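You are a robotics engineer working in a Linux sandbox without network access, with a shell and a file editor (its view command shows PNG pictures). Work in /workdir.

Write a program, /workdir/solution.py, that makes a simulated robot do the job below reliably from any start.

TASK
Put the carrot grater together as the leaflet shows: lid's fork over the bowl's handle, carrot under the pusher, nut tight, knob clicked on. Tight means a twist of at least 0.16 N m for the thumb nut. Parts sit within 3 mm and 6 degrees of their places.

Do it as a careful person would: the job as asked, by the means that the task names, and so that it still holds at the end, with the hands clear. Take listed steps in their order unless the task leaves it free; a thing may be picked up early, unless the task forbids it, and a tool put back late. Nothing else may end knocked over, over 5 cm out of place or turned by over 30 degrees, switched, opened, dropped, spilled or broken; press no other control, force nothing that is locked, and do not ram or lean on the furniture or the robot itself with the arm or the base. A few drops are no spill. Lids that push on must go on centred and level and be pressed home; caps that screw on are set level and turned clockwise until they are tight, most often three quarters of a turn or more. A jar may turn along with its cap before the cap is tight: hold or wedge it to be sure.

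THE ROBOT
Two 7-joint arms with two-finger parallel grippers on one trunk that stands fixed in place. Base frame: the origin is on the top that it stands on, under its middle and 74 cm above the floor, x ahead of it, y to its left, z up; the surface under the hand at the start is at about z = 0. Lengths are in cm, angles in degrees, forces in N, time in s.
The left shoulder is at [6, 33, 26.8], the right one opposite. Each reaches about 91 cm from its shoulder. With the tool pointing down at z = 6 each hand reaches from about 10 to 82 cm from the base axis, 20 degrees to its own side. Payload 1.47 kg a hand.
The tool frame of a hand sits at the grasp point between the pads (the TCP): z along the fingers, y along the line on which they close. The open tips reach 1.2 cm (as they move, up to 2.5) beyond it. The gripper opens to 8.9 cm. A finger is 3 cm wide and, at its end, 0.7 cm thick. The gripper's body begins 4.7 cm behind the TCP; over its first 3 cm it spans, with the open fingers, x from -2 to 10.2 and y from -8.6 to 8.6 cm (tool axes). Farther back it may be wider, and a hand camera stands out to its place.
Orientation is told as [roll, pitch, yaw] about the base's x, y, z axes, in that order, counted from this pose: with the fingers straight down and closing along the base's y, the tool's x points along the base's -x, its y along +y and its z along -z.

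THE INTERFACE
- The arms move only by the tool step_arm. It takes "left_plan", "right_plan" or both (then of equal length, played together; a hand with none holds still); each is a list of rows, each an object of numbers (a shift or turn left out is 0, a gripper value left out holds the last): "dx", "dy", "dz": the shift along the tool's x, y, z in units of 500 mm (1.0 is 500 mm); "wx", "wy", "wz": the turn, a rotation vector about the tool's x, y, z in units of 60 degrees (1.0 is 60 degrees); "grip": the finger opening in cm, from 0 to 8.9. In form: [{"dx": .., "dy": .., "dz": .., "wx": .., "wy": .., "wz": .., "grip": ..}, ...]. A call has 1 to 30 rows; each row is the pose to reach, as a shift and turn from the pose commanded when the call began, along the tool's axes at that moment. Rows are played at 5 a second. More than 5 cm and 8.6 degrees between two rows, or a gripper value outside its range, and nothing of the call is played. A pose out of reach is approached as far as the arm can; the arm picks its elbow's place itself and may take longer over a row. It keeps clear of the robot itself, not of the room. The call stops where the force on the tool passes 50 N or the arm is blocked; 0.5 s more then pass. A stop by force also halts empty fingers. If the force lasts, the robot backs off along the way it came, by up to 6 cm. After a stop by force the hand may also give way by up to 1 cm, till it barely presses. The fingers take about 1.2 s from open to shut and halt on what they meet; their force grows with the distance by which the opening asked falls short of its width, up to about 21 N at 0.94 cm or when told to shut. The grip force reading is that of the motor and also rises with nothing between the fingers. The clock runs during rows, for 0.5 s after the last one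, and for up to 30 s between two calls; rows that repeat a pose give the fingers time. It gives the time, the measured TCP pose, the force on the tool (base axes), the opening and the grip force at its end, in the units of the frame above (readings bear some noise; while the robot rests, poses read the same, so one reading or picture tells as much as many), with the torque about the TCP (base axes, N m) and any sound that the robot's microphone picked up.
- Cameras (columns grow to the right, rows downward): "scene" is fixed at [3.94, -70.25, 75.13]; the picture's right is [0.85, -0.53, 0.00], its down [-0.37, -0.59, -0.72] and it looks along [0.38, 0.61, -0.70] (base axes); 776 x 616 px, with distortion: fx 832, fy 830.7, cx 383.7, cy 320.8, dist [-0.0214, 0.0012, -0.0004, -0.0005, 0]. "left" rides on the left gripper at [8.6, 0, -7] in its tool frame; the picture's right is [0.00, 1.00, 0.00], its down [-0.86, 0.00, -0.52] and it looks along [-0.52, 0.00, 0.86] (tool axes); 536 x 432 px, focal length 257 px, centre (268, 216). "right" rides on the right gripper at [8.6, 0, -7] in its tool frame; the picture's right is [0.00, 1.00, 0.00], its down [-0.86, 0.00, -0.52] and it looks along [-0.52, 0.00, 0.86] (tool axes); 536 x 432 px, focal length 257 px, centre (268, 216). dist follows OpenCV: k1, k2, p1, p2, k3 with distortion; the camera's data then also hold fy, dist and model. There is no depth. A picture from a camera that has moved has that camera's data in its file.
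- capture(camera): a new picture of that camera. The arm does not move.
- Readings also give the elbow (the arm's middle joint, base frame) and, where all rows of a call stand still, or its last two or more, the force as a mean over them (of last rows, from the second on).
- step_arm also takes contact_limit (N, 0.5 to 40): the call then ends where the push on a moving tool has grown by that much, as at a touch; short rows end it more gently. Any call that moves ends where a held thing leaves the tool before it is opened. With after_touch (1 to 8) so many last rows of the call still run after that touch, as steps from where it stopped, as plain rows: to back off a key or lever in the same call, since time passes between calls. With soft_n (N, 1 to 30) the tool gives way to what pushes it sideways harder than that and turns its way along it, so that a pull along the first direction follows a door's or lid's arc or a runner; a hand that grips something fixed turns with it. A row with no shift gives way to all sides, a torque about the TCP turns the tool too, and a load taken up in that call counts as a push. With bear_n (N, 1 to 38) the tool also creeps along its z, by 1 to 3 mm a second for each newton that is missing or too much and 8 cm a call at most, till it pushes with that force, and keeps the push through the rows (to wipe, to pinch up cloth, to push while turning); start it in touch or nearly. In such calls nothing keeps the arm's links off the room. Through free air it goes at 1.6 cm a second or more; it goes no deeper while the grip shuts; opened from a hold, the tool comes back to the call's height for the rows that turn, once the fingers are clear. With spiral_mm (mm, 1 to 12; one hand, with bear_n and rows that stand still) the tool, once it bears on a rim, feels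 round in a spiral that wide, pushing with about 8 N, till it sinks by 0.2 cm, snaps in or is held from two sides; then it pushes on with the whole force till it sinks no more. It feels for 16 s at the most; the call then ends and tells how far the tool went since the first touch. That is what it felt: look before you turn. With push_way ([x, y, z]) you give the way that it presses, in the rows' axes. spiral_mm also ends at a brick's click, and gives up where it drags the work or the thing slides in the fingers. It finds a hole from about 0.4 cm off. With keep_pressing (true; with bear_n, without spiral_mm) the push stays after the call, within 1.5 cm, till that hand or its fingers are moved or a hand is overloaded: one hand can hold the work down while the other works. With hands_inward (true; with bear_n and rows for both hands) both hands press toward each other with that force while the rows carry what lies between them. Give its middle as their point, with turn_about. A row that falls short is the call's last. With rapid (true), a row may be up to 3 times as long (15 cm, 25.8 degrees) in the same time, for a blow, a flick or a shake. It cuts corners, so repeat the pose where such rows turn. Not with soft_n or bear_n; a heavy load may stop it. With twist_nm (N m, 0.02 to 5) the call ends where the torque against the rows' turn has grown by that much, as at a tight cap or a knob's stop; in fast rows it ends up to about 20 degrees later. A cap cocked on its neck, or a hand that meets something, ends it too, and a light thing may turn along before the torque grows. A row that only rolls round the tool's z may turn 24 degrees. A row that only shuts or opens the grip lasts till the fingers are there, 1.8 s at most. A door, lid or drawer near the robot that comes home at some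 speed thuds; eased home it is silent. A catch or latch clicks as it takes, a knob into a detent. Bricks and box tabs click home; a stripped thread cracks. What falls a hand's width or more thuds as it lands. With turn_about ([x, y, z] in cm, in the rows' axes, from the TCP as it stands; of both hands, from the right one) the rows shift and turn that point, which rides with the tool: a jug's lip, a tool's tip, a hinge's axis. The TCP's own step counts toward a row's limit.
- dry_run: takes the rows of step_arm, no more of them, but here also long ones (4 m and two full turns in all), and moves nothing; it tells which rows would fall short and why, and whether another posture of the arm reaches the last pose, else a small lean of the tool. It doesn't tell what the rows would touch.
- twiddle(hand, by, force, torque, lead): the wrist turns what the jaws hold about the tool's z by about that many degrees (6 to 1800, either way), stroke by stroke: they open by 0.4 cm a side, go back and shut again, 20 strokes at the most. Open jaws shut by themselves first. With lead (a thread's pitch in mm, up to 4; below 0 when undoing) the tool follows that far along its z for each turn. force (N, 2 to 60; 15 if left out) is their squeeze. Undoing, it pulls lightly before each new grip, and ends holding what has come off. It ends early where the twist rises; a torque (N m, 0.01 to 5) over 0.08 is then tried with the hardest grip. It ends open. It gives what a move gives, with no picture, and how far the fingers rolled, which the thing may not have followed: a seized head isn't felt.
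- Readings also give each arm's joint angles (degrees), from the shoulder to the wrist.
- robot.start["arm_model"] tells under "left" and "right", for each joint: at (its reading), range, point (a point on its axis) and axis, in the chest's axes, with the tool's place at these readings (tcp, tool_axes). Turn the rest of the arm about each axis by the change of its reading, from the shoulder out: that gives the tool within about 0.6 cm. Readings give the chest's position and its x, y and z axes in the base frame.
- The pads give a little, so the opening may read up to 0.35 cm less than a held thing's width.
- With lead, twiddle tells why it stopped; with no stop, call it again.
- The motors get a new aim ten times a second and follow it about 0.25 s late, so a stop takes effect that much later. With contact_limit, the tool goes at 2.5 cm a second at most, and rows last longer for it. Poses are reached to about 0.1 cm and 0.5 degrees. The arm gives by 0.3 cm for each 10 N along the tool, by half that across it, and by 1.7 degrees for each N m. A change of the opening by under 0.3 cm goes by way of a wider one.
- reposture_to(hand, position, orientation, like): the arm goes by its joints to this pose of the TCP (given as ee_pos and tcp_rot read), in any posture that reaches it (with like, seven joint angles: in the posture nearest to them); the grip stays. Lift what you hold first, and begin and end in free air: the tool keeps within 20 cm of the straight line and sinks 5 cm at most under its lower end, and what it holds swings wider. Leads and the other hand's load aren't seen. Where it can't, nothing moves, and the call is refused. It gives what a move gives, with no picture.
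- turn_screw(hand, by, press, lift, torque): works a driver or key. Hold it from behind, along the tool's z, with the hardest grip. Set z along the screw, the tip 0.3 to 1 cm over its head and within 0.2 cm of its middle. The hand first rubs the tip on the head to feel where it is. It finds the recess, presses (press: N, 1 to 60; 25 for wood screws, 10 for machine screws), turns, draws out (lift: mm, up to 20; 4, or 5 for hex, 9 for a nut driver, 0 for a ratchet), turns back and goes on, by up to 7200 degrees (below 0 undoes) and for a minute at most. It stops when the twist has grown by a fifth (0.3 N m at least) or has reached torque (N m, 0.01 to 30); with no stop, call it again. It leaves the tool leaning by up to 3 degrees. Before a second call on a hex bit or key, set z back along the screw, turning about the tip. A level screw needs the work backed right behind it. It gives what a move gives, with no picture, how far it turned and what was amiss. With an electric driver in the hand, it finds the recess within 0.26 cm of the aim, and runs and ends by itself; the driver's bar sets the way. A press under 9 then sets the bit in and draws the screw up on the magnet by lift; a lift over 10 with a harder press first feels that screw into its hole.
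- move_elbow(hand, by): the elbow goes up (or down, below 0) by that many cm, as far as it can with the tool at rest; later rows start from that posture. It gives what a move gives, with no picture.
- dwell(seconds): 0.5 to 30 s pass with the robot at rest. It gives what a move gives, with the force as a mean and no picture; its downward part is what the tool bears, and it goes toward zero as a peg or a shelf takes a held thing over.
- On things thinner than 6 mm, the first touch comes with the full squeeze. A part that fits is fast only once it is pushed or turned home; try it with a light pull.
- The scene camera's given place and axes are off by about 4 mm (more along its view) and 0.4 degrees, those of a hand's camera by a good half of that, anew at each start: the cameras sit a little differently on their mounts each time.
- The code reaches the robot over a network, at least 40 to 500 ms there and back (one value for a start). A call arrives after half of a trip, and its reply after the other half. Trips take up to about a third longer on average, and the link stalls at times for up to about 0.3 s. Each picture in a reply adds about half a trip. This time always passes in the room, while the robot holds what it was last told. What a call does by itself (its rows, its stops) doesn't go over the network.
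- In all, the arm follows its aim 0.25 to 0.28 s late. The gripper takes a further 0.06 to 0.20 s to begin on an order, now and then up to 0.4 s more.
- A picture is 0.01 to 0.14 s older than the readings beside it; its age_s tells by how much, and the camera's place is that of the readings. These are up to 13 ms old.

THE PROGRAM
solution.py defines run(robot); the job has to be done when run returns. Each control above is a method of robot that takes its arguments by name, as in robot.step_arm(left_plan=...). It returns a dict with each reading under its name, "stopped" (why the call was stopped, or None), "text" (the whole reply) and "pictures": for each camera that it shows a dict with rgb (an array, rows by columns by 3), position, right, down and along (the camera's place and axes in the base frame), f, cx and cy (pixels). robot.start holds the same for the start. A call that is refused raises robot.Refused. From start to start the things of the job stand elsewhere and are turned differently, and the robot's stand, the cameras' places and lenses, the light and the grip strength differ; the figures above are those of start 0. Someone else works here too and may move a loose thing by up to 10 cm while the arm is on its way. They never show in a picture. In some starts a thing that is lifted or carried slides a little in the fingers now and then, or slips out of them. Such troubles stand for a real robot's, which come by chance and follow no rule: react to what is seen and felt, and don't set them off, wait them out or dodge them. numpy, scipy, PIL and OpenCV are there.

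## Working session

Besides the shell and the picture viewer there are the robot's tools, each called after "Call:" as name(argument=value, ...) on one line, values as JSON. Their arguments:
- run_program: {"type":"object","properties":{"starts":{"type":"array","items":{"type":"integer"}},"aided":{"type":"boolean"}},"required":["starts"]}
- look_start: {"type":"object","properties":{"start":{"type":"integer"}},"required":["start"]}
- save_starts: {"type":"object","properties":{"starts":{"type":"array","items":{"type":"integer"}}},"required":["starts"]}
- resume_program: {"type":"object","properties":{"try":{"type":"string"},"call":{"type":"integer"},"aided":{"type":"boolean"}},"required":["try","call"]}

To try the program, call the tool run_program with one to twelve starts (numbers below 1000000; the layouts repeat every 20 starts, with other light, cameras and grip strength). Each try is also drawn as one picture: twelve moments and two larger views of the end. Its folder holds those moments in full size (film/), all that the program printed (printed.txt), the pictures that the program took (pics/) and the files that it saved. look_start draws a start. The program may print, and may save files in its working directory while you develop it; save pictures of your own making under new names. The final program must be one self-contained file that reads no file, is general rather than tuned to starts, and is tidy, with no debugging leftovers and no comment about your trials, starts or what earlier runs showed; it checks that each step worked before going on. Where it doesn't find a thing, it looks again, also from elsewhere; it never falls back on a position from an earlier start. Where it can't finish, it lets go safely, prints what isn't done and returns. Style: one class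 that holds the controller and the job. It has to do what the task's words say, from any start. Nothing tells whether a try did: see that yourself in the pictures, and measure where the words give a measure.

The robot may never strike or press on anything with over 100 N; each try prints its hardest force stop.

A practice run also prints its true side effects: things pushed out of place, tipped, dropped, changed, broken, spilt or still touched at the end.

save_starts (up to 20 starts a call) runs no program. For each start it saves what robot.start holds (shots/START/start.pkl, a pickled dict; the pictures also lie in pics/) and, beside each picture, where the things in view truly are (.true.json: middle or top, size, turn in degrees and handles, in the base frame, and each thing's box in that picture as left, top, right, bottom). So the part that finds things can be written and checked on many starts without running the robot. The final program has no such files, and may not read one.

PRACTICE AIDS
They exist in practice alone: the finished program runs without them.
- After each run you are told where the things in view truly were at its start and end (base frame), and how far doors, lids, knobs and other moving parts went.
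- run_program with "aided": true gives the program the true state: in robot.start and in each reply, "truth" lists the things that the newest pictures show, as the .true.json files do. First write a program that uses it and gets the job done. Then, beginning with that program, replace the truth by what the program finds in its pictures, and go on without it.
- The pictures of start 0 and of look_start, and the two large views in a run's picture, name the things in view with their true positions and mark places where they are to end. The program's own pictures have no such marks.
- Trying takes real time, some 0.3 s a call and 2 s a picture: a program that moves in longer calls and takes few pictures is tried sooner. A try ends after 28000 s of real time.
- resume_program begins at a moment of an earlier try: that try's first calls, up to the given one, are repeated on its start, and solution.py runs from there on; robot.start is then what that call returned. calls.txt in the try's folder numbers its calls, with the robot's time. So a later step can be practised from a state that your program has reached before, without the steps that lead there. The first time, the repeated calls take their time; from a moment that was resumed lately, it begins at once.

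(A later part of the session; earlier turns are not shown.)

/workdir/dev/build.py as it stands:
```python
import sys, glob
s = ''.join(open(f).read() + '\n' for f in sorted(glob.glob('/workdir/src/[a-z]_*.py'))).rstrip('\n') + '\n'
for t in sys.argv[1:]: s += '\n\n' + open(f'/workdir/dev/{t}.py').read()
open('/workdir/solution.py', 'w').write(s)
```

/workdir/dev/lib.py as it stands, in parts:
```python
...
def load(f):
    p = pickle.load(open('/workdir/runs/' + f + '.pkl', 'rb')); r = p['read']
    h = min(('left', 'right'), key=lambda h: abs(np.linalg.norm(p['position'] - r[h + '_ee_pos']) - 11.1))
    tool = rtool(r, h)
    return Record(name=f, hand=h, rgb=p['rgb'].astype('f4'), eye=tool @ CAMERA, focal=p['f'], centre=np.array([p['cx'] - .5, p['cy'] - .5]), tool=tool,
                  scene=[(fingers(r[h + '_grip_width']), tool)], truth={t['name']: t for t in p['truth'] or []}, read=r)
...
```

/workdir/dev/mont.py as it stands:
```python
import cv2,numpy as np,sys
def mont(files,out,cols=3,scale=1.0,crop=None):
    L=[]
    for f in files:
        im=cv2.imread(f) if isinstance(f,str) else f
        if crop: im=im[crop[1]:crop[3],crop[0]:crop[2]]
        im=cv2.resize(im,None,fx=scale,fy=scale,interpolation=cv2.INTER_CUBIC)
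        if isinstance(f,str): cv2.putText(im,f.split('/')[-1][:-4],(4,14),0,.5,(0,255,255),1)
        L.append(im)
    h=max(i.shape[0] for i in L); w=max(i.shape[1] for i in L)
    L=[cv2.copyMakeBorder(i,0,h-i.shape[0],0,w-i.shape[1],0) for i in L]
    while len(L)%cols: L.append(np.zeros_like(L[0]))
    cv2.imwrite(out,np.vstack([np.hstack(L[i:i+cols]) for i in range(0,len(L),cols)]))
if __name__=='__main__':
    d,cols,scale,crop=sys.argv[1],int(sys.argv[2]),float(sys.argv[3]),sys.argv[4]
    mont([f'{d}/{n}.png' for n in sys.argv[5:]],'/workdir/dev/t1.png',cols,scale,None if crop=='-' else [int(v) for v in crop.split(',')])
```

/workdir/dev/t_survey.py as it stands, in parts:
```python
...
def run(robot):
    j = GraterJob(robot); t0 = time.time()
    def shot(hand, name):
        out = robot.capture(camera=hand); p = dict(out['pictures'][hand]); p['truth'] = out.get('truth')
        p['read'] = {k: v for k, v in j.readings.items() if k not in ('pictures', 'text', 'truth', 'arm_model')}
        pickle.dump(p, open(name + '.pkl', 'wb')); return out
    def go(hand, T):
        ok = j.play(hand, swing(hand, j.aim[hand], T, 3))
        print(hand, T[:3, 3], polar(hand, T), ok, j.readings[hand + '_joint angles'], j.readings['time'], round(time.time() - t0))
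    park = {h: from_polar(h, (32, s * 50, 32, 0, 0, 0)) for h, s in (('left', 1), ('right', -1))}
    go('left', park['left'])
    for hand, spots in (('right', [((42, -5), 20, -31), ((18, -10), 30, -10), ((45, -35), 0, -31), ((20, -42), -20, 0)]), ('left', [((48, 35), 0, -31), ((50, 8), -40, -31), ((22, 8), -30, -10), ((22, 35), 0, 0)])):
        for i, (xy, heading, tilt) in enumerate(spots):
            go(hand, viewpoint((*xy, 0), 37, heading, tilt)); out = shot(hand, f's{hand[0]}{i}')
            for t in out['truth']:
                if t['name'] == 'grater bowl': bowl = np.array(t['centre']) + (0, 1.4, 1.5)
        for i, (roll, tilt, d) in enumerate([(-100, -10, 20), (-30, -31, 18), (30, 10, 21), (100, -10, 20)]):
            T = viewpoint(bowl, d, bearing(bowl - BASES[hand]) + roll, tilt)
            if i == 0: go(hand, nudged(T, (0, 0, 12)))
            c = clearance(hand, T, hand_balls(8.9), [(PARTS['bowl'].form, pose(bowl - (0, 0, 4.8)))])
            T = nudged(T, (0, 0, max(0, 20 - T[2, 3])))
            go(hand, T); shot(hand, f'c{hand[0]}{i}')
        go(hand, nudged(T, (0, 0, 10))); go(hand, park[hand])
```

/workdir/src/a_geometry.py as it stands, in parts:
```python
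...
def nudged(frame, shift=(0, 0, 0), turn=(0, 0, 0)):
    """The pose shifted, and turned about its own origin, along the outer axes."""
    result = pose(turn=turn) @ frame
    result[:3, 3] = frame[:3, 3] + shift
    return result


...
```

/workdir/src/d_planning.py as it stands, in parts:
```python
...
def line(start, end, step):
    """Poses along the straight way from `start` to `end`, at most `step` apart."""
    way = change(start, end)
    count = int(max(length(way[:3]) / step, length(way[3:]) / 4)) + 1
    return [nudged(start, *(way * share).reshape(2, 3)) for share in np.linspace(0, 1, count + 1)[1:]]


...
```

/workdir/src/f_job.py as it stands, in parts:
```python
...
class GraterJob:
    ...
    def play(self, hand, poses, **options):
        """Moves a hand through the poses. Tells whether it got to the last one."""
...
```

View /workdir/dev/t1.png

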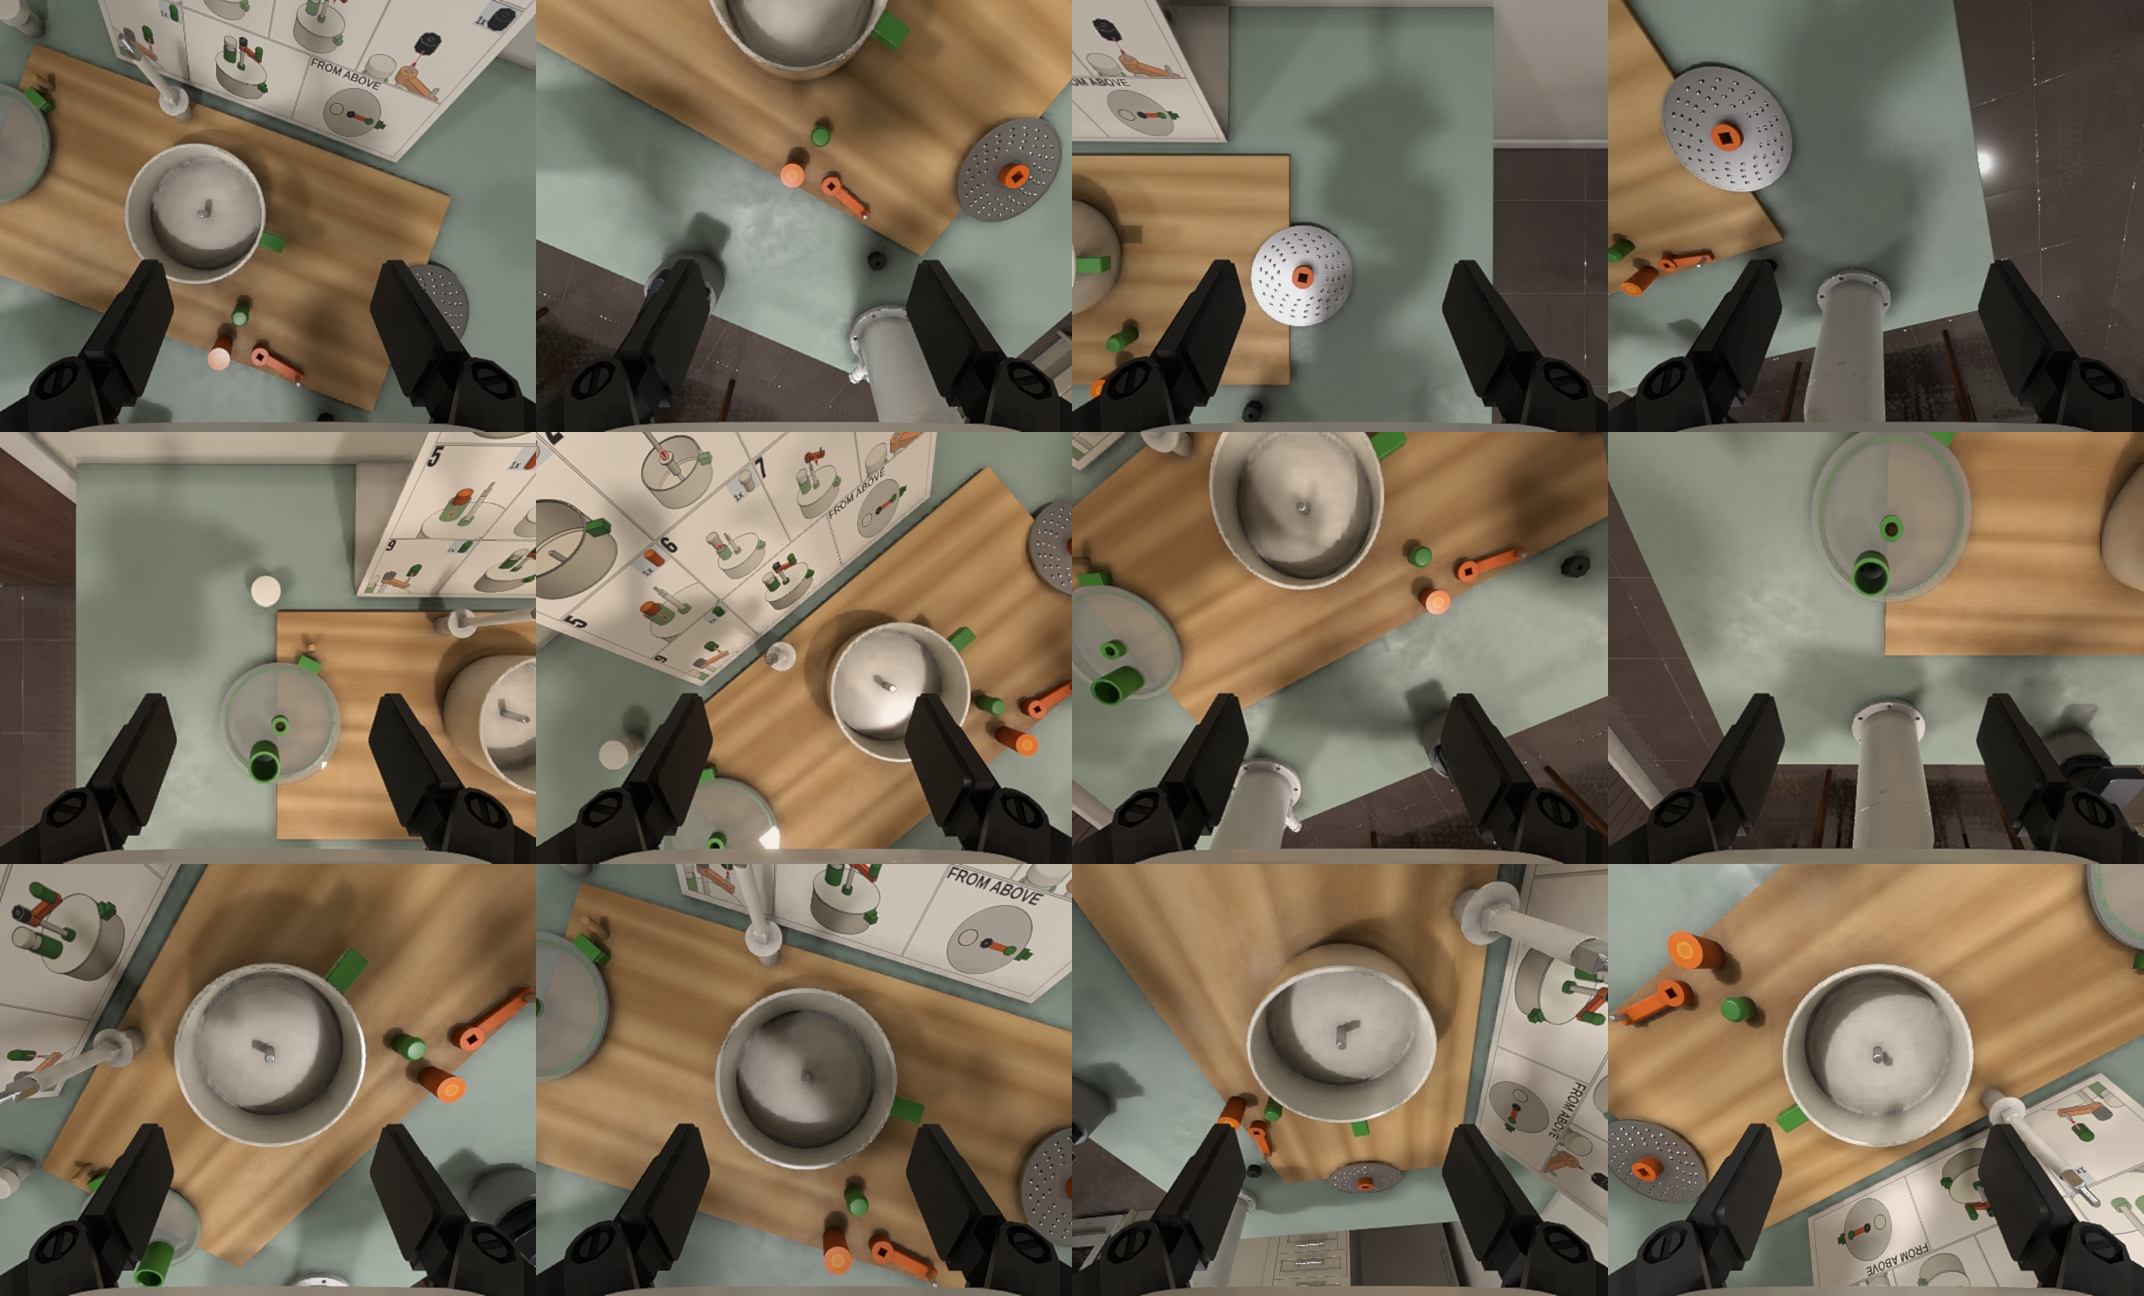

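```bash
cd /workdir; cat >> src/f_job.py <<'E'

    def unwind(self, hand):
        """Rolls the wrist away from the nearer end of its range."""
        roll = self.readings[hand + '_joint angles'][6] * self.robot.start['arm_model'][hand]['axis'][6][2]
        self.play(hand, line(self.aim[hand], nudged(self.aim[hand], turn=(0, 0, -roll / 3)), 3))
E
sed -i "s/    go('left', park\['left'\])/    j.unwind('left'); go('left', park['left']); j.unwind('right')/; s/^        print(hand, T\[:3, 3\], polar.*/        if not ok: print(hand, T[:3, 3], polar(hand, T), ok, j.readings[hand + '_joint angles'], j.readings['time'], round(time.time() - t0))/" dev/t_survey.py; python3 dev/build.py t_survey
```

```text
(no output)
```

Call:
run_program(starts=[3,4,5,6,7,8,9,10,11,12,13,14], aided=true)

```text
start 3: the program ran to its end; ended at 108 s after 44 calls; force stops 0; side effects: none; picture: runs/028_start3/film.png
truly, at the start (base frame, cm): drive spindle middle [51.4, 31.1, 7.7], turned -13.0 degrees; grating disc middle [44.2, -30.2, 1.8], turned -18.0 degrees; grater lid middle [29.2, 21.6, 3.7], turned -107.0 degrees; carrot piece middle [17.4, -30.2, 1.3], turned 100.0 degrees; food pusher middle [55.6, 24.6, 2.2], turned -179.0 degrees; crank arm middle [15.3, -12.0, 1.3], turned -23.0 degrees; thumb nut middle [33.8, -17.8, 1.7], turned 154.0 degrees; crank knob middle [24.4, -35.3, 1.5], turned -168.0 degrees; grater bowl middle [39.2, -3.4, 4.3], turned -90.0 degrees; leaflet middle [64.2, -2.0, 13.3], turned -90.0 degrees; grater board middle [37.2, -2.0, 1.9], turned -90.0 degrees
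truly, at the end (base frame, cm): drive spindle middle [51.4, 31.1, 7.7], turned -13.0 degrees; grating disc middle [44.2, -30.2, 1.8], turned -18.0 degrees; grater lid middle [29.2, 21.6, 3.7], turned -107.0 degrees; carrot piece middle [17.4, -30.2, 1.3], turned 100.0 degrees; food pusher middle [55.6, 24.6, 2.2], turned -179.0 degrees; crank arm middle [15.3, -12.0, 1.3], turned -23.0 degrees; thumb nut middle [33.8, -17.8, 1.7], turned 154.0 degrees; crank knob middle [24.4, -35.3, 1.5], turned -168.0 degrees

start 4: the program ran to its end; ended at 121 s after 43 calls; force stops 0; side effects: none; picture: runs/028_start4/film.png
truly, at the start (base frame, cm): drive spindle middle [41.4, 28.9, 8.7], turned -134.0 degrees; grating disc middle [29.6, -28.4, 1.7], turned -28.0 degrees; grater lid middle [26.3, 28.4, 3.7], turned -166.0 degrees; carrot piece middle [13.5, 5.8, 1.9], turned 43.0 degrees; food pusher middle [42.6, 21.8, 3.2], turned 60.0 degrees; crank arm middle [22.6, 0.8, 2.3], turned 73.0 degrees; thumb nut middle [12.2, -6.4, 0.7], turned -95.0 degrees; crank knob middle [28.5, 1.0, 2.5], turned 86.0 degrees; leaflet middle [64.2, 3.0, 13.3], turned -90.0 degrees; grater bowl middle [39.2, 1.6, 4.3], turned -90.0 degrees; grater board middle [37.2, 3.0, 1.9], turned -90.0 degrees
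truly, at the end (base frame, cm): drive spindle middle [41.4, 28.9, 8.7], turned -134.0 degrees; grating disc middle [29.6, -28.4, 1.7], turned -28.0 degrees; grater lid middle [26.3, 28.4, 3.7], turned -166.0 degrees; carrot piece middle [13.5, 5.8, 1.9], turned 43.0 degrees; food pusher middle [42.6, 21.8, 3.2], turned 60.0 degrees; crank arm middle [22.6, 0.8, 2.3], turned 73.0 degrees; thumb nut middle [12.2, -6.4, 0.7], turned -95.0 degrees; crank knob middle [28.5, 1.0, 2.5], turned 86.0 degrees

start 5: the program ran to its end; ended at 106 s after 45 calls; force stops 0; side effects: none; picture: runs/028_start5/film.png
truly, at the start (base frame, cm): drive spindle middle [44.3, 13.6, 8.7], turned 88.0 degrees; grating disc middle [49.6, -47.9, 1.8], turned 85.0 degrees; grater lid middle [26.6, 3.6, 3.7], turned -19.0 degrees; carrot piece middle [28.6, -52.3, 1.9], turned 65.0 degrees; food pusher middle [46.9, -3.8, 3.2], turned -153.0 degrees; crank arm middle [14.4, -25.1, 1.3], turned -47.0 degrees; thumb nut middle [27.4, -20.6, 1.7], turned -11.0 degrees; crank knob middle [18.3, -41.6, 1.5], turned 110.0 degrees; grater bowl middle [39.2, -18.4, 4.3], turned -90.0 degrees; grater board middle [37.2, -17.0, 1.9], turned -90.0 degrees; leaflet middle [64.2, -17.0, 13.3], turned -90.0 degrees
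truly, at the end (base frame, cm): drive spindle middle [44.3, 13.6, 8.7], turned 88.0 degrees; grating disc middle [49.6, -47.9, 1.8], turned 85.0 degrees; grater lid middle [26.6, 3.6, 3.7], turned -19.0 degrees; carrot piece middle [28.6, -52.3, 1.9], turned 65.0 degrees; food pusher middle [46.9, -3.8, 3.2], turned -153.0 degrees; crank arm middle [14.4, -25.1, 1.3], turned -47.0 degrees; thumb nut middle [27.4, -20.6, 1.7], turned -11.0 degrees; crank knob middle [18.3, -41.6, 1.5], turned 110.0 degrees

start 6: the program ran to its end; ended at 114 s after 45 calls; force stops 0; side effects: none; picture: runs/028_start6/film.png
truly, at the start (base frame, cm): drive spindle middle [52.1, 22.5, 8.7], turned -18.0 degrees; grating disc middle [44.7, -29.5, 1.8], turned -70.0 degrees; grater lid middle [26.8, 15.7, 3.7], turned 22.0 degrees; carrot piece middle [24.4, -35.1, 2.9], turned -162.0 degrees; food pusher middle [47.1, 8.6, 3.2], turned -38.0 degrees; crank arm middle [11.7, -21.9, 1.3], turned -149.0 degrees; thumb nut middle [32.1, -24.2, 1.7], turned 71.0 degrees; crank knob middle [19.5, -7.3, 1.1], turned 80.0 degrees; grater bowl middle [39.2, -8.4, 4.3], turned -90.0 degrees; leaflet middle [64.2, -7.0, 13.3], turned -90.0 degrees; grater board middle [37.2, -7.0, 1.9], turned -90.0 degrees
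truly, at the end (base frame, cm): drive spindle middle [52.1, 22.5, 8.7], turned -18.0 degrees; grating disc middle [44.7, -29.5, 1.8], turned -70.0 degrees; grater lid middle [26.8, 15.7, 3.7], turned 22.0 degrees; carrot piece middle [24.4, -35.1, 2.9], turned -162.0 degrees; food pusher middle [47.1, 8.6, 3.2], turned -38.0 degrees; crank arm middle [11.7, -21.9, 1.3], turned -149.0 degrees; thumb nut middle [32.1, -24.2, 1.7], turned 71.0 degrees; crank knob middle [19.5, -7.3, 1.1], turned 80.0 degrees

start 7: the program ran to its end; ended at 115 s after 45 calls; force stops 0; side effects: none; picture: runs/028_start7/film.png
truly, at the start (base frame, cm): drive spindle middle [51.6, 26.8, 1.3], turned -126.0 degrees; grating disc middle [30.3, -49.1, 1.6], turned 85.0 degrees; grater lid middle [31.2, 11.8, 3.7], turned -82.0 degrees; carrot piece middle [18.1, -37.7, 1.3], turned -85.0 degrees; food pusher middle [46.3, -4.5, 3.2], turned 90.0 degrees; crank arm middle [17.2, -28.9, 1.3], turned -82.0 degrees; thumb nut middle [23.9, -23.5, 1.7], turned 24.0 degrees; crank knob middle [19.5, -45.1, 1.5], turned -49.0 degrees; grater bowl middle [39.2, -18.4, 4.3], turned -90.0 degrees; grater board middle [37.2, -17.0, 1.9], turned -90.0 degrees; leaflet middle [64.5, -18.2, 13.3], turned -89.0 degrees
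truly, at the end (base frame, cm): grating disc middle [30.3, -49.1, 1.6], turned 85.0 degrees; grater lid middle [31.2, 11.8, 3.7], turned -82.0 degrees; carrot piece middle [18.1, -37.7, 1.3], turned -85.0 degrees; food pusher middle [46.3, -4.5, 3.2], turned 90.0 degrees; crank arm middle [17.2, -28.9, 1.3], turned -82.0 degrees; thumb nut middle [23.9, -23.5, 1.7], turned 24.0 degrees; crank knob middle [19.5, -45.1, 1.5], turned -49.0 degrees

start 8: the program ran to its end; ended at 113 s after 43 calls; force stops 0; side effects: none; picture: runs/028_start8/film.png
truly, at the start (base frame, cm): drive spindle middle [50.4, 34.5, 7.7], turned 171.0 degrees; grating disc middle [39.2, -36.7, 0.8], turned 129.0 degrees; grater lid middle [30.7, 35.7, 3.5], turned 116.0 degrees; carrot piece middle [7.7, -9.2, 1.9], turned -90.0 degrees; food pusher middle [31.4, 17.2, 3.2], turned 122.0 degrees; crank arm middle [13.0, -24.7, 1.3], turned 100.0 degrees; thumb nut middle [46.7, -14.0, 1.7], turned 6.0 degrees; crank knob middle [23.5, -13.1, 2.5], turned 1.0 degrees; leaflet middle [59.6, 7.8, 13.3], turned -89.0 degrees; grater bowl middle [34.2, 1.6, 4.3], turned -90.0 degrees; grater board middle [32.2, 3.0, 1.9], turned -90.0 degrees; leaflet middle [58.6, -6.0, 81.3], turned -90.0 degrees
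truly, at the end (base frame, cm): drive spindle middle [50.4, 34.5, 7.7], turned 171.0 degrees; grating disc middle [39.2, -36.7, 0.8], turned 129.0 degrees; grater lid middle [30.7, 35.7, 3.5], turned 116.0 degrees; carrot piece middle [7.7, -9.2, 1.9], turned -90.0 degrees; food pusher middle [31.4, 17.2, 3.2], turned 122.0 degrees; crank arm middle [13.0, -24.7, 1.3], turned 100.0 degrees; thumb nut middle [46.7, -14.0, 1.7], turned 6.0 degrees; crank knob middle [23.5, -13.1, 2.5], turned 1.0 degrees

start 9: the program ran to its end; ended at 111 s after 45 calls; force stops 0; side effects: none; picture: runs/028_start9/film.png
truly, at the start (base frame, cm): drive spindle middle [54.1, 14.7, 7.7], turned 73.0 degrees; grating disc middle [43.7, -36.7, 1.8], turned 3.0 degrees; grater lid middle [27.0, 8.5, 3.7], turned -59.0 degrees; food pusher middle [23.0, -18.0, 3.2], turned -33.0 degrees; crank arm middle [41.4, -52.7, 1.3], turned 150.0 degrees; thumb nut middle [18.7, -27.6, 0.7], turned 155.0 degrees; crank knob middle [19.0, -35.5, 1.5], turned 137.0 degrees; grater bowl middle [39.2, -18.4, 4.3], turned -90.0 degrees; grater board middle [37.2, -17.0, 1.9], turned -90.0 degrees; leaflet middle [64.8, -18.0, 13.3], turned -90.0 degrees
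truly, at the end (base frame, cm): drive spindle middle [54.1, 14.7, 7.7], turned 73.0 degrees; grating disc middle [43.7, -36.7, 1.8], turned 3.0 degrees; grater lid middle [27.0, 8.5, 3.7], turned -59.0 degrees; carrot piece middle [16.2, -43.2, 1.9], turned -19.0 degrees; food pusher middle [23.0, -18.0, 3.2], turned -33.0 degrees; crank arm middle [41.4, -52.7, 1.3], turned 150.0 degrees; thumb nut middle [18.7, -27.6, 0.7], turned 155.0 degrees; crank knob middle [19.0, -35.5, 1.5], turned 137.0 degrees

start 10: the program ran to its end; ended at 111 s after 45 calls; force stops 0; side effects: none; picture: runs/028_start10/film.png
truly, at the start (base frame, cm): drive spindle middle [49.7, 11.4, 8.7], turned 51.0 degrees; grating disc middle [44.9, -43.9, 1.8], turned 13.0 degrees; grater lid middle [30.4, 10.2, 3.7], turned 15.0 degrees; carrot piece middle [20.6, -51.0, 1.9], turned -22.0 degrees; food pusher middle [28.7, -4.6, 3.2], turned 27.0 degrees; crank arm middle [28.9, -40.8, 2.3], turned -50.0 degrees; thumb nut middle [26.0, -15.8, 1.7], turned 133.0 degrees; grater bowl middle [39.2, -18.4, 4.3], turned -90.0 degrees; grater board middle [37.2, -17.0, 1.9], turned -90.0 degrees; leaflet middle [64.6, -17.0, 13.3], turned -90.0 degrees
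truly, at the end (base frame, cm): drive spindle middle [49.7, 11.4, 8.7], turned 51.0 degrees; grating disc middle [44.9, -43.9, 1.8], turned 13.0 degrees; grater lid middle [30.4, 10.2, 3.7], turned 15.0 degrees; carrot piece middle [20.6, -51.0, 1.9], turned -22.0 degrees; food pusher middle [28.7, -4.6, 3.2], turned 27.0 degrees; crank arm middle [28.9, -40.8, 2.3], turned -50.0 degrees; thumb nut middle [26.0, -15.8, 1.7], turned 133.0 degrees; crank knob middle [15.5, -40.3, 1.5], turned 36.0 degrees

start 11: the program ran to its end; ended at 116 s after 44 calls; force stops 0; side effects: none; picture: runs/028_start11/film.png
truly, at the start (base frame, cm): drive spindle middle [49.3, 41.2, 1.3], turned 40.0 degrees; grating disc middle [45.8, -34.1, 1.6], turned -82.0 degrees; grater lid middle [35.5, 23.7, 3.7], turned -174.0 degrees; carrot piece middle [21.7, -13.5, 2.9], turned -160.0 degrees; food pusher middle [50.9, 22.9, 3.2], turned 81.0 degrees; crank arm middle [22.4, 0.3, 2.3], turned -45.0 degrees; thumb nut middle [13.7, -10.9, 0.7], turned -164.0 degrees; crank knob middle [22.9, -29.0, 2.5], turned 57.0 degrees; grater bowl middle [39.2, -3.4, 4.3], turned -90.0 degrees; leaflet middle [64.9, -0.3, 13.3], turned -89.0 degrees; grater board middle [37.2, -2.0, 1.9], turned -90.0 degrees
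truly, at the end (base frame, cm): drive spindle middle [49.3, 41.2, 1.3], turned 40.0 degrees; grating disc middle [45.8, -34.1, 1.6], turned -82.0 degrees; grater lid middle [35.5, 23.7, 3.7], turned -174.0 degrees; carrot piece middle [21.7, -13.5, 2.9], turned -160.0 degrees; food pusher middle [50.9, 22.9, 3.2], turned 81.0 degrees; crank arm middle [22.4, 0.3, 2.3], turned -45.0 degrees; thumb nut middle [13.7, -10.9, 0.7], turned -164.0 degrees; crank knob middle [22.9, -29.0, 2.5], turned 57.0 degrees

start 12: the program ran to its end; ended at 106 s after 44 calls; force stops 0; side effects: none; picture: runs/028_start12/film.png
truly, at the start (base frame, cm): drive spindle middle [23.6, 6.1, 8.7], turned -100.0 degrees; grating disc middle [31.8, -37.9, 1.3], turned 23.0 degrees; grater lid middle [28.8, 26.2, 3.7], turned -128.0 degrees; carrot piece middle [51.4, -11.3, 2.9], turned -73.0 degrees; food pusher middle [24.7, -0.4, 3.2], turned 61.0 degrees; crank arm middle [12.9, -22.8, 1.3], turned -45.0 degrees; thumb nut middle [28.3, -19.9, 1.7], turned -91.0 degrees; crank knob middle [24.1, -25.0, 2.5], turned -129.0 degrees; grater bowl middle [39.2, -3.4, 4.3], turned -90.0 degrees; grater board middle [37.2, -2.0, 1.9], turned -90.0 degrees; leaflet middle [64.8, -3.3, 13.3], turned -91.0 degrees
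truly, at the end (base frame, cm): drive spindle middle [23.6, 6.1, 8.7], turned -100.0 degrees; grating disc middle [31.8, -37.9, 1.3], turned 23.0 degrees; grater lid middle [28.8, 26.2, 3.7], turned -128.0 degrees; carrot piece middle [51.4, -11.3, 2.9], turned -73.0 degrees; food pusher middle [24.7, -0.4, 3.2], turned 61.0 degrees; crank arm middle [12.9, -22.8, 1.3], turned -45.0 degrees; thumb nut middle [28.3, -19.9, 1.7], turned -91.0 degrees; crank knob middle [24.1, -25.0, 2.5], turned -129.0 degrees

start 13: the program ran to its end; ended at 110 s after 45 calls; force stops 0; side effects: none; picture: runs/028_start13/film.png
truly, at the start (base frame, cm): drive spindle middle [50.7, 4.6, 8.7], turned -140.0 degrees; grating disc middle [43.2, -41.2, 1.8], turned -28.0 degrees; grater lid middle [24.0, 5.8, 3.7], turned -12.0 degrees; carrot piece middle [30.6, -52.1, 1.3], turned -2.0 degrees; food pusher middle [58.1, 9.6, 2.2], turned -176.0 degrees; crank arm middle [23.4, -32.4, 2.3], turned -49.0 degrees; thumb nut middle [26.4, -8.1, 1.7], turned -156.0 degrees; crank knob middle [24.5, -46.9, 2.5], turned -64.0 degrees; grater bowl middle [39.2, -18.4, 4.3], turned -90.0 degrees; grater board middle [37.2, -17.0, 1.9], turned -90.0 degrees; leaflet middle [65.0, -19.6, 13.3], turned -90.0 degrees
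truly, at the end (base frame, cm): drive spindle middle [50.7, 4.6, 8.7], turned -140.0 degrees; grating disc middle [43.2, -41.2, 1.8], turned -28.0 degrees; grater lid middle [24.0, 5.8, 3.7], turned -12.0 degrees; carrot piece middle [30.6, -52.1, 1.3], turned -2.0 degrees; food pusher middle [58.1, 9.6, 2.2], turned -176.0 degrees; crank arm middle [23.4, -32.4, 2.3], turned -49.0 degrees; thumb nut middle [26.4, -8.1, 1.7], turned -156.0 degrees; crank knob middle [24.5, -46.9, 2.5], turned -64.0 degrees

start 14: the program ran to its end; ended at 120 s after 43 calls; force stops 0; side effects: none; picture: runs/028_start14/film.png
truly, at the start (base frame, cm): drive spindle middle [55.6, 38.3, 7.7], turned 167.0 degrees; grating disc middle [42.0, -25.9, 1.5], turned 48.0 degrees; grater lid middle [28.2, 34.0, 3.7], turned 132.0 degrees; carrot piece middle [17.4, 2.7, 1.3], turned 93.0 degrees; food pusher middle [47.6, 21.4, 3.2], turned 104.0 degrees; crank arm middle [24.1, -12.7, 2.3], turned -17.0 degrees; thumb nut middle [27.9, -19.5, 1.7], turned 106.0 degrees; crank knob middle [17.6, -7.3, 1.5], turned 149.0 degrees; leaflet middle [64.9, 8.3, 13.3], turned -90.0 degrees; grater bowl middle [39.2, 6.6, 4.3], turned -90.0 degrees; grater board middle [37.2, 8.0, 1.9], turned -90.0 degrees; leaflet middle [63.6, -1.0, 81.3], turned -90.0 degrees
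truly, at the end (base frame, cm): drive spindle middle [55.6, 38.3, 7.7], turned 167.0 degrees; grating disc middle [42.0, -25.9, 1.5], turned 48.0 degrees; grater lid middle [28.2, 34.0, 3.7], turned 132.0 degrees; carrot piece middle [17.4, 2.7, 1.3], turned 93.0 degrees; food pusher middle [47.6, 21.4, 3.2], turned 104.0 degrees; crank arm middle [24.1, -12.7, 2.3], turned -17.0 degrees; thumb nut middle [27.9, -19.5, 1.7], turned 106.0 degrees; crank knob middle [17.6, -7.3, 1.5], turned 149.0 degrees
```

Call:
run_program(starts=[15,16,17,18,19], aided=true)

```text
start 15: the program ran to its end; ended at 120 s after 43 calls; force stops 0; side effects: none; picture: runs/029_start15/film.png
truly, at the start (base frame, cm): drive spindle middle [52.2, 27.5, 8.7], turned 177.0 degrees; grating disc middle [43.8, -28.1, 1.8], turned -3.0 degrees; grater lid middle [35.5, 21.0, 3.7], turned -99.0 degrees; carrot piece middle [22.7, -4.5, 2.9], turned -166.0 degrees; food pusher middle [49.5, 17.6, 3.2], turned -175.0 degrees; crank arm middle [22.9, -27.7, 2.3], turned -80.0 degrees; thumb nut middle [27.8, 3.7, 1.7], turned 92.0 degrees; crank knob middle [19.7, -18.1, 1.5], turned -171.0 degrees; grater bowl middle [39.2, -3.4, 4.3], turned -90.0 degrees; leaflet middle [65.0, -3.4, 13.3], turned -90.0 degrees; grater board middle [37.2, -2.0, 1.9], turned -90.0 degrees; door lever middle [77.2, 76.1, 28.1], turned to -0.0 degrees (shut 0.0, open 40.0)
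truly, at the end (base frame, cm): drive spindle middle [52.2, 27.5, 8.7], turned 177.0 degrees; grating disc middle [43.8, -28.1, 1.8], turned -3.0 degrees; grater lid middle [35.5, 21.0, 3.7], turned -99.0 degrees; carrot piece middle [22.7, -4.5, 2.9], turned -166.0 degrees; food pusher middle [49.5, 17.6, 3.2], turned -175.0 degrees; crank arm middle [22.9, -27.7, 2.3], turned -80.0 degrees; thumb nut middle [27.8, 3.7, 1.7], turned 92.0 degrees; crank knob middle [19.7, -18.1, 1.5], turned -171.0 degrees
truly, parts that move: door lever turns from 0 (shut) to 40 (open) degrees: -0 at the start, -0 to -0 on the way, -0 at the end

start 16: the program ran to its end; ended at 112 s after 44 calls; force stops 0; side effects: none; picture: runs/029_start16/film.png
truly, at the start (base frame, cm): drive spindle middle [35.7, 41.5, 1.3], turned -140.0 degrees; grating disc middle [40.8, -21.7, 1.8], turned 89.0 degrees; grater lid middle [30.1, 16.3, 3.7], turned 3.0 degrees; carrot piece middle [20.2, -31.3, 2.9], turned 115.0 degrees; food pusher middle [53.0, 24.9, 2.2], turned -80.0 degrees; crank arm middle [36.7, -39.8, 1.3], turned -108.0 degrees; thumb nut middle [26.4, -29.7, 1.7], turned -67.0 degrees; crank knob middle [24.1, -36.3, 1.5], turned -77.0 degrees; grater bowl middle [34.2, -3.4, 4.3], turned -90.0 degrees; leaflet middle [59.2, -2.0, 13.3], turned -90.0 degrees; grater board middle [32.2, -2.0, 1.9], turned -90.0 degrees
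truly, at the end (base frame, cm): drive spindle middle [35.7, 41.5, 1.3], turned -140.0 degrees; grating disc middle [40.8, -21.7, 1.8], turned 89.0 degrees; grater lid middle [30.1, 16.3, 3.7], turned 3.0 degrees; carrot piece middle [20.2, -31.3, 2.9], turned 115.0 degrees; food pusher middle [53.0, 24.9, 2.2], turned -80.0 degrees; crank arm middle [36.7, -39.8, 1.3], turned -108.0 degrees; thumb nut middle [26.4, -29.7, 1.7], turned -67.0 degrees; crank knob middle [24.1, -36.3, 1.5], turned -77.0 degrees

start 17: the program ran to its end; ended at 107 s after 44 calls; force stops 0; side effects: none; picture: runs/029_start17/film.png
truly, at the start (base frame, cm): drive spindle middle [54.9, 23.7, 7.7], turned -32.0 degrees; grating disc middle [38.9, -36.8, 1.4], turned 8.0 degrees; grater lid middle [28.7, 25.8, 3.7], turned 33.0 degrees; carrot piece middle [25.2, -8.5, 2.9], turned -48.0 degrees; food pusher middle [46.7, 21.7, 3.2], turned -122.0 degrees; crank arm middle [22.7, 1.6, 2.3], turned 24.0 degrees; thumb nut middle [28.1, -32.1, 1.7], turned 163.0 degrees; crank knob middle [14.8, -18.8, 1.5], turned -49.0 degrees; leaflet middle [64.2, -2.0, 13.3], turned -90.0 degrees; grater bowl middle [39.2, -3.4, 4.3], turned -90.0 degrees; grater board middle [37.2, -2.0, 1.9], turned -90.0 degrees
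truly, at the end (base frame, cm): drive spindle middle [54.9, 23.7, 7.7], turned -32.0 degrees; grating disc middle [38.9, -36.8, 1.4], turned 8.0 degrees; grater lid middle [28.7, 25.8, 3.7], turned 33.0 degrees; carrot piece middle [25.2, -8.5, 2.9], turned -48.0 degrees; food pusher middle [46.7, 21.7, 3.2], turned -122.0 degrees; crank arm middle [22.7, 1.6, 2.3], turned 24.0 degrees; thumb nut middle [28.1, -32.1, 1.7], turned 163.0 degrees; crank knob middle [14.8, -18.8, 1.5], turned -49.0 degrees

start 18: the program ran to its end; ended at 102 s after 43 calls; force stops 0; side effects: none; picture: runs/029_start18/film.png
truly, at the start (base frame, cm): drive spindle middle [47.9, 15.2, 8.7], turned -135.0 degrees; grating disc middle [31.1, -31.1, 1.4], turned -85.0 degrees; grater lid middle [35.0, 22.1, 3.7], turned -89.0 degrees; carrot piece middle [51.2, 1.7, 2.9], turned 118.0 degrees; food pusher middle [48.2, 38.0, 1.7], turned -4.0 degrees; crank arm middle [14.8, -7.0, 1.3], turned 149.0 degrees; thumb nut middle [12.0, -19.1, 0.7], turned 63.0 degrees; crank knob middle [19.6, 1.9, 1.5], turned 93.0 degrees; grater bowl middle [39.2, 1.6, 4.3], turned -90.0 degrees; leaflet middle [64.2, 3.0, 13.3], turned -90.0 degrees; grater board middle [37.2, 3.0, 1.9], turned -90.0 degrees
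truly, at the end (base frame, cm): drive spindle middle [47.9, 15.2, 8.7], turned -135.0 degrees; grating disc middle [31.1, -31.1, 1.4], turned -85.0 degrees; grater lid middle [35.0, 22.1, 3.7], turned -89.0 degrees; carrot piece middle [51.2, 1.7, 2.9], turned 118.0 degrees; food pusher middle [48.2, 38.0, 1.7], turned -4.0 degrees; crank arm middle [14.8, -7.0, 1.3], turned 149.0 degrees; thumb nut middle [12.0, -19.1, 0.7], turned 63.0 degrees; crank knob middle [19.6, 1.9, 1.5], turned 93.0 degrees

start 19: the program ran to its end; ended at 122 s after 45 calls; force stops 0; side effects: none; picture: runs/029_start19/film.png
truly, at the start (base frame, cm): drive spindle middle [64.7, 24.0, 1.3], turned 48.0 degrees; grating disc middle [38.9, -38.7, 1.7], turned 104.0 degrees; grater lid middle [35.8, 12.2, 3.7], turned -91.0 degrees; carrot piece middle [21.6, -35.4, 2.9], turned 20.0 degrees; food pusher middle [45.8, 27.9, 1.7], turned -143.0 degrees; crank arm middle [27.4, -12.8, 2.3], turned -93.0 degrees; thumb nut middle [23.1, -10.9, 1.7], turned 87.0 degrees; crank knob middle [19.5, -17.0, 1.5], turned -88.0 degrees; grater bowl middle [39.2, -8.4, 4.3], turned -90.0 degrees; grater board middle [37.2, -7.0, 1.9], turned -90.0 degrees; leaflet middle [64.3, -1.6, 13.3], turned -90.0 degrees
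truly, at the end (base frame, cm): drive spindle middle [64.7, 24.0, 1.3], turned 48.0 degrees; grating disc middle [38.9, -38.7, 1.7], turned 104.0 degrees; grater lid middle [35.8, 12.2, 3.7], turned -91.0 degrees; carrot piece middle [21.6, -35.4, 2.9], turned 20.0 degrees; food pusher middle [45.8, 27.9, 1.7], turned -143.0 degrees; crank arm middle [27.4, -12.8, 2.3], turned -93.0 degrees; thumb nut middle [23.1, -10.9, 1.7], turned 87.0 degrees; crank knob middle [19.5, -17.0, 1.5], turned -88.0 degrees
```

```bash
cd /workdir; cat >> dev/lib.py <<'E'
RUNS = {s: ('027' if s < 3 else '028' if s < 15 else '029') + f'_start{s}' for s in range(20)}
SURVEY = 'sr0 sr1 sr2 sr3 sl0 sl1 sl2 sl3'.split(); CAL = 'cr0 cr1 cr2 cr3 cl0 cl1 cl2 cl3'.split()
NAMES = {'bowl': 'grater bowl', 'spindle': 'drive spindle', 'disc': 'grating disc', 'lid': 'grater lid', 'carrot': 'carrot piece', 'pusher': 'food pusher', 'crank': 'crank arm', 'nut': 'thumb nut', 'knob': 'crank knob', 'board': 'grater board', 'leaflet': 'leaflet'}
def truths(views):
    T = {}
    for v in views:
        for n, t in v.truth.items():
            if t['centre'][2] < 50: T[n] = t
    return {k: T[n] for k, n in NAMES.items() if n in T}
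E
python3 - <<'E'
exec(open('/workdir/dev/lib.py').read())
L = [cv2.resize(load(f'{RUNS[s]}/{n}').rgb[..., ::-1].astype('u1'), None, fx=.75, fy=.75, interpolation=cv2.INTER_AREA) for s in range(20) for n in [('sl0', 'sr1')[s % 2] if s not in (7, 11, 19) else 'sl0']]
mont(L, 'dev/t1.png', 5)
print(truths([load(f'{RUNS[7]}/{n}') for n in SURVEY]))
E
```

```text
{'bowl': {'name': 'grater bowl', 'centre': [39.2, -18.4, 4.3], 'size': [18.8, 16.1, 6.6], 'yaw': -90.0, 'tilt': 0, 'foot_top_z': [1.0, 7.6]}, 'spindle': {'name': 'drive spindle', 'centre': [51.6, 26.8, 1.3], 'size': [3.6, 3.6, 15.4], 'yaw': -126.0, 'tilt': 98, 'foot_top_z': [-1.7, 4.3]}, 'disc': {'name': 'grating disc', 'centre': [30.3, -49.1, 1.6], 'size': [13.9, 13.9, 1.5], 'yaw': 85.0, 'tilt': 7, 'foot_top_z': [-0.1, 3.3]}, 'lid': {'name': 'grater lid', 'centre': [31.2, 11.8, 3.7], 'size': [17.8, 16.4, 5.4], 'yaw': -82.0, 'tilt': 0, 'foot_top_z': [1.0, 6.4]}, 'carrot': {'name': 'carrot piece', 'centre': [18.1, -37.7, 1.3], 'size': [2.8, 2.8, 3.8], 'yaw': -85.0, 'tilt': 88, 'foot_top_z': [-0.7, 3.3]}, 'pusher': {'name': 'food pusher', 'centre': [46.3, -4.5, 3.2], 'size': [3.8, 3.8, 4.4], 'yaw': 90.0, 'tilt': 0, 'foot_top_z': [1.0, 5.4]}, 'crank': {'name': 'crank arm', 'centre': [17.2, -28.9, 1.3], 'size': [7.9, 2.4, 2.6], 'yaw': -82.0, 'tilt': 0, 'foot_top_z': [0.0, 2.6]}, 'nut': {'name': 'thumb nut', 'centre': [23.9, -23.5, 1.7], 'size': [2.6, 2.6, 1.4], 'yaw': 24.0, 'tilt': 0, 'foot_top_z': [1.0, 2.4]}, 'knob': {'name': 'crank knob', 'centre': [19.5, -45.1, 1.5], 'size': [2.4, 2.4, 3.0], 'yaw': -49.0, 'tilt': 0, 'foot_top_z': [0.0, 3.0]}, 'board': {'name': 'grater board', 'centre': [37.2, -17.0, 1.9], 'size': [62.0, 32.0, 3.8], 'yaw': -90.0, 'tilt': 0, 'foot_top_z': [0.0, 3.8]}, 'leaflet': {'name': 'leaflet', 'centre':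 [64.5, -18.2, 13.3], 'size': [42.0, 19.3, 26.5], 'yaw': -89.0, 'tilt': 0, 'foot_top_z': [0.0, 26.5]}}
```

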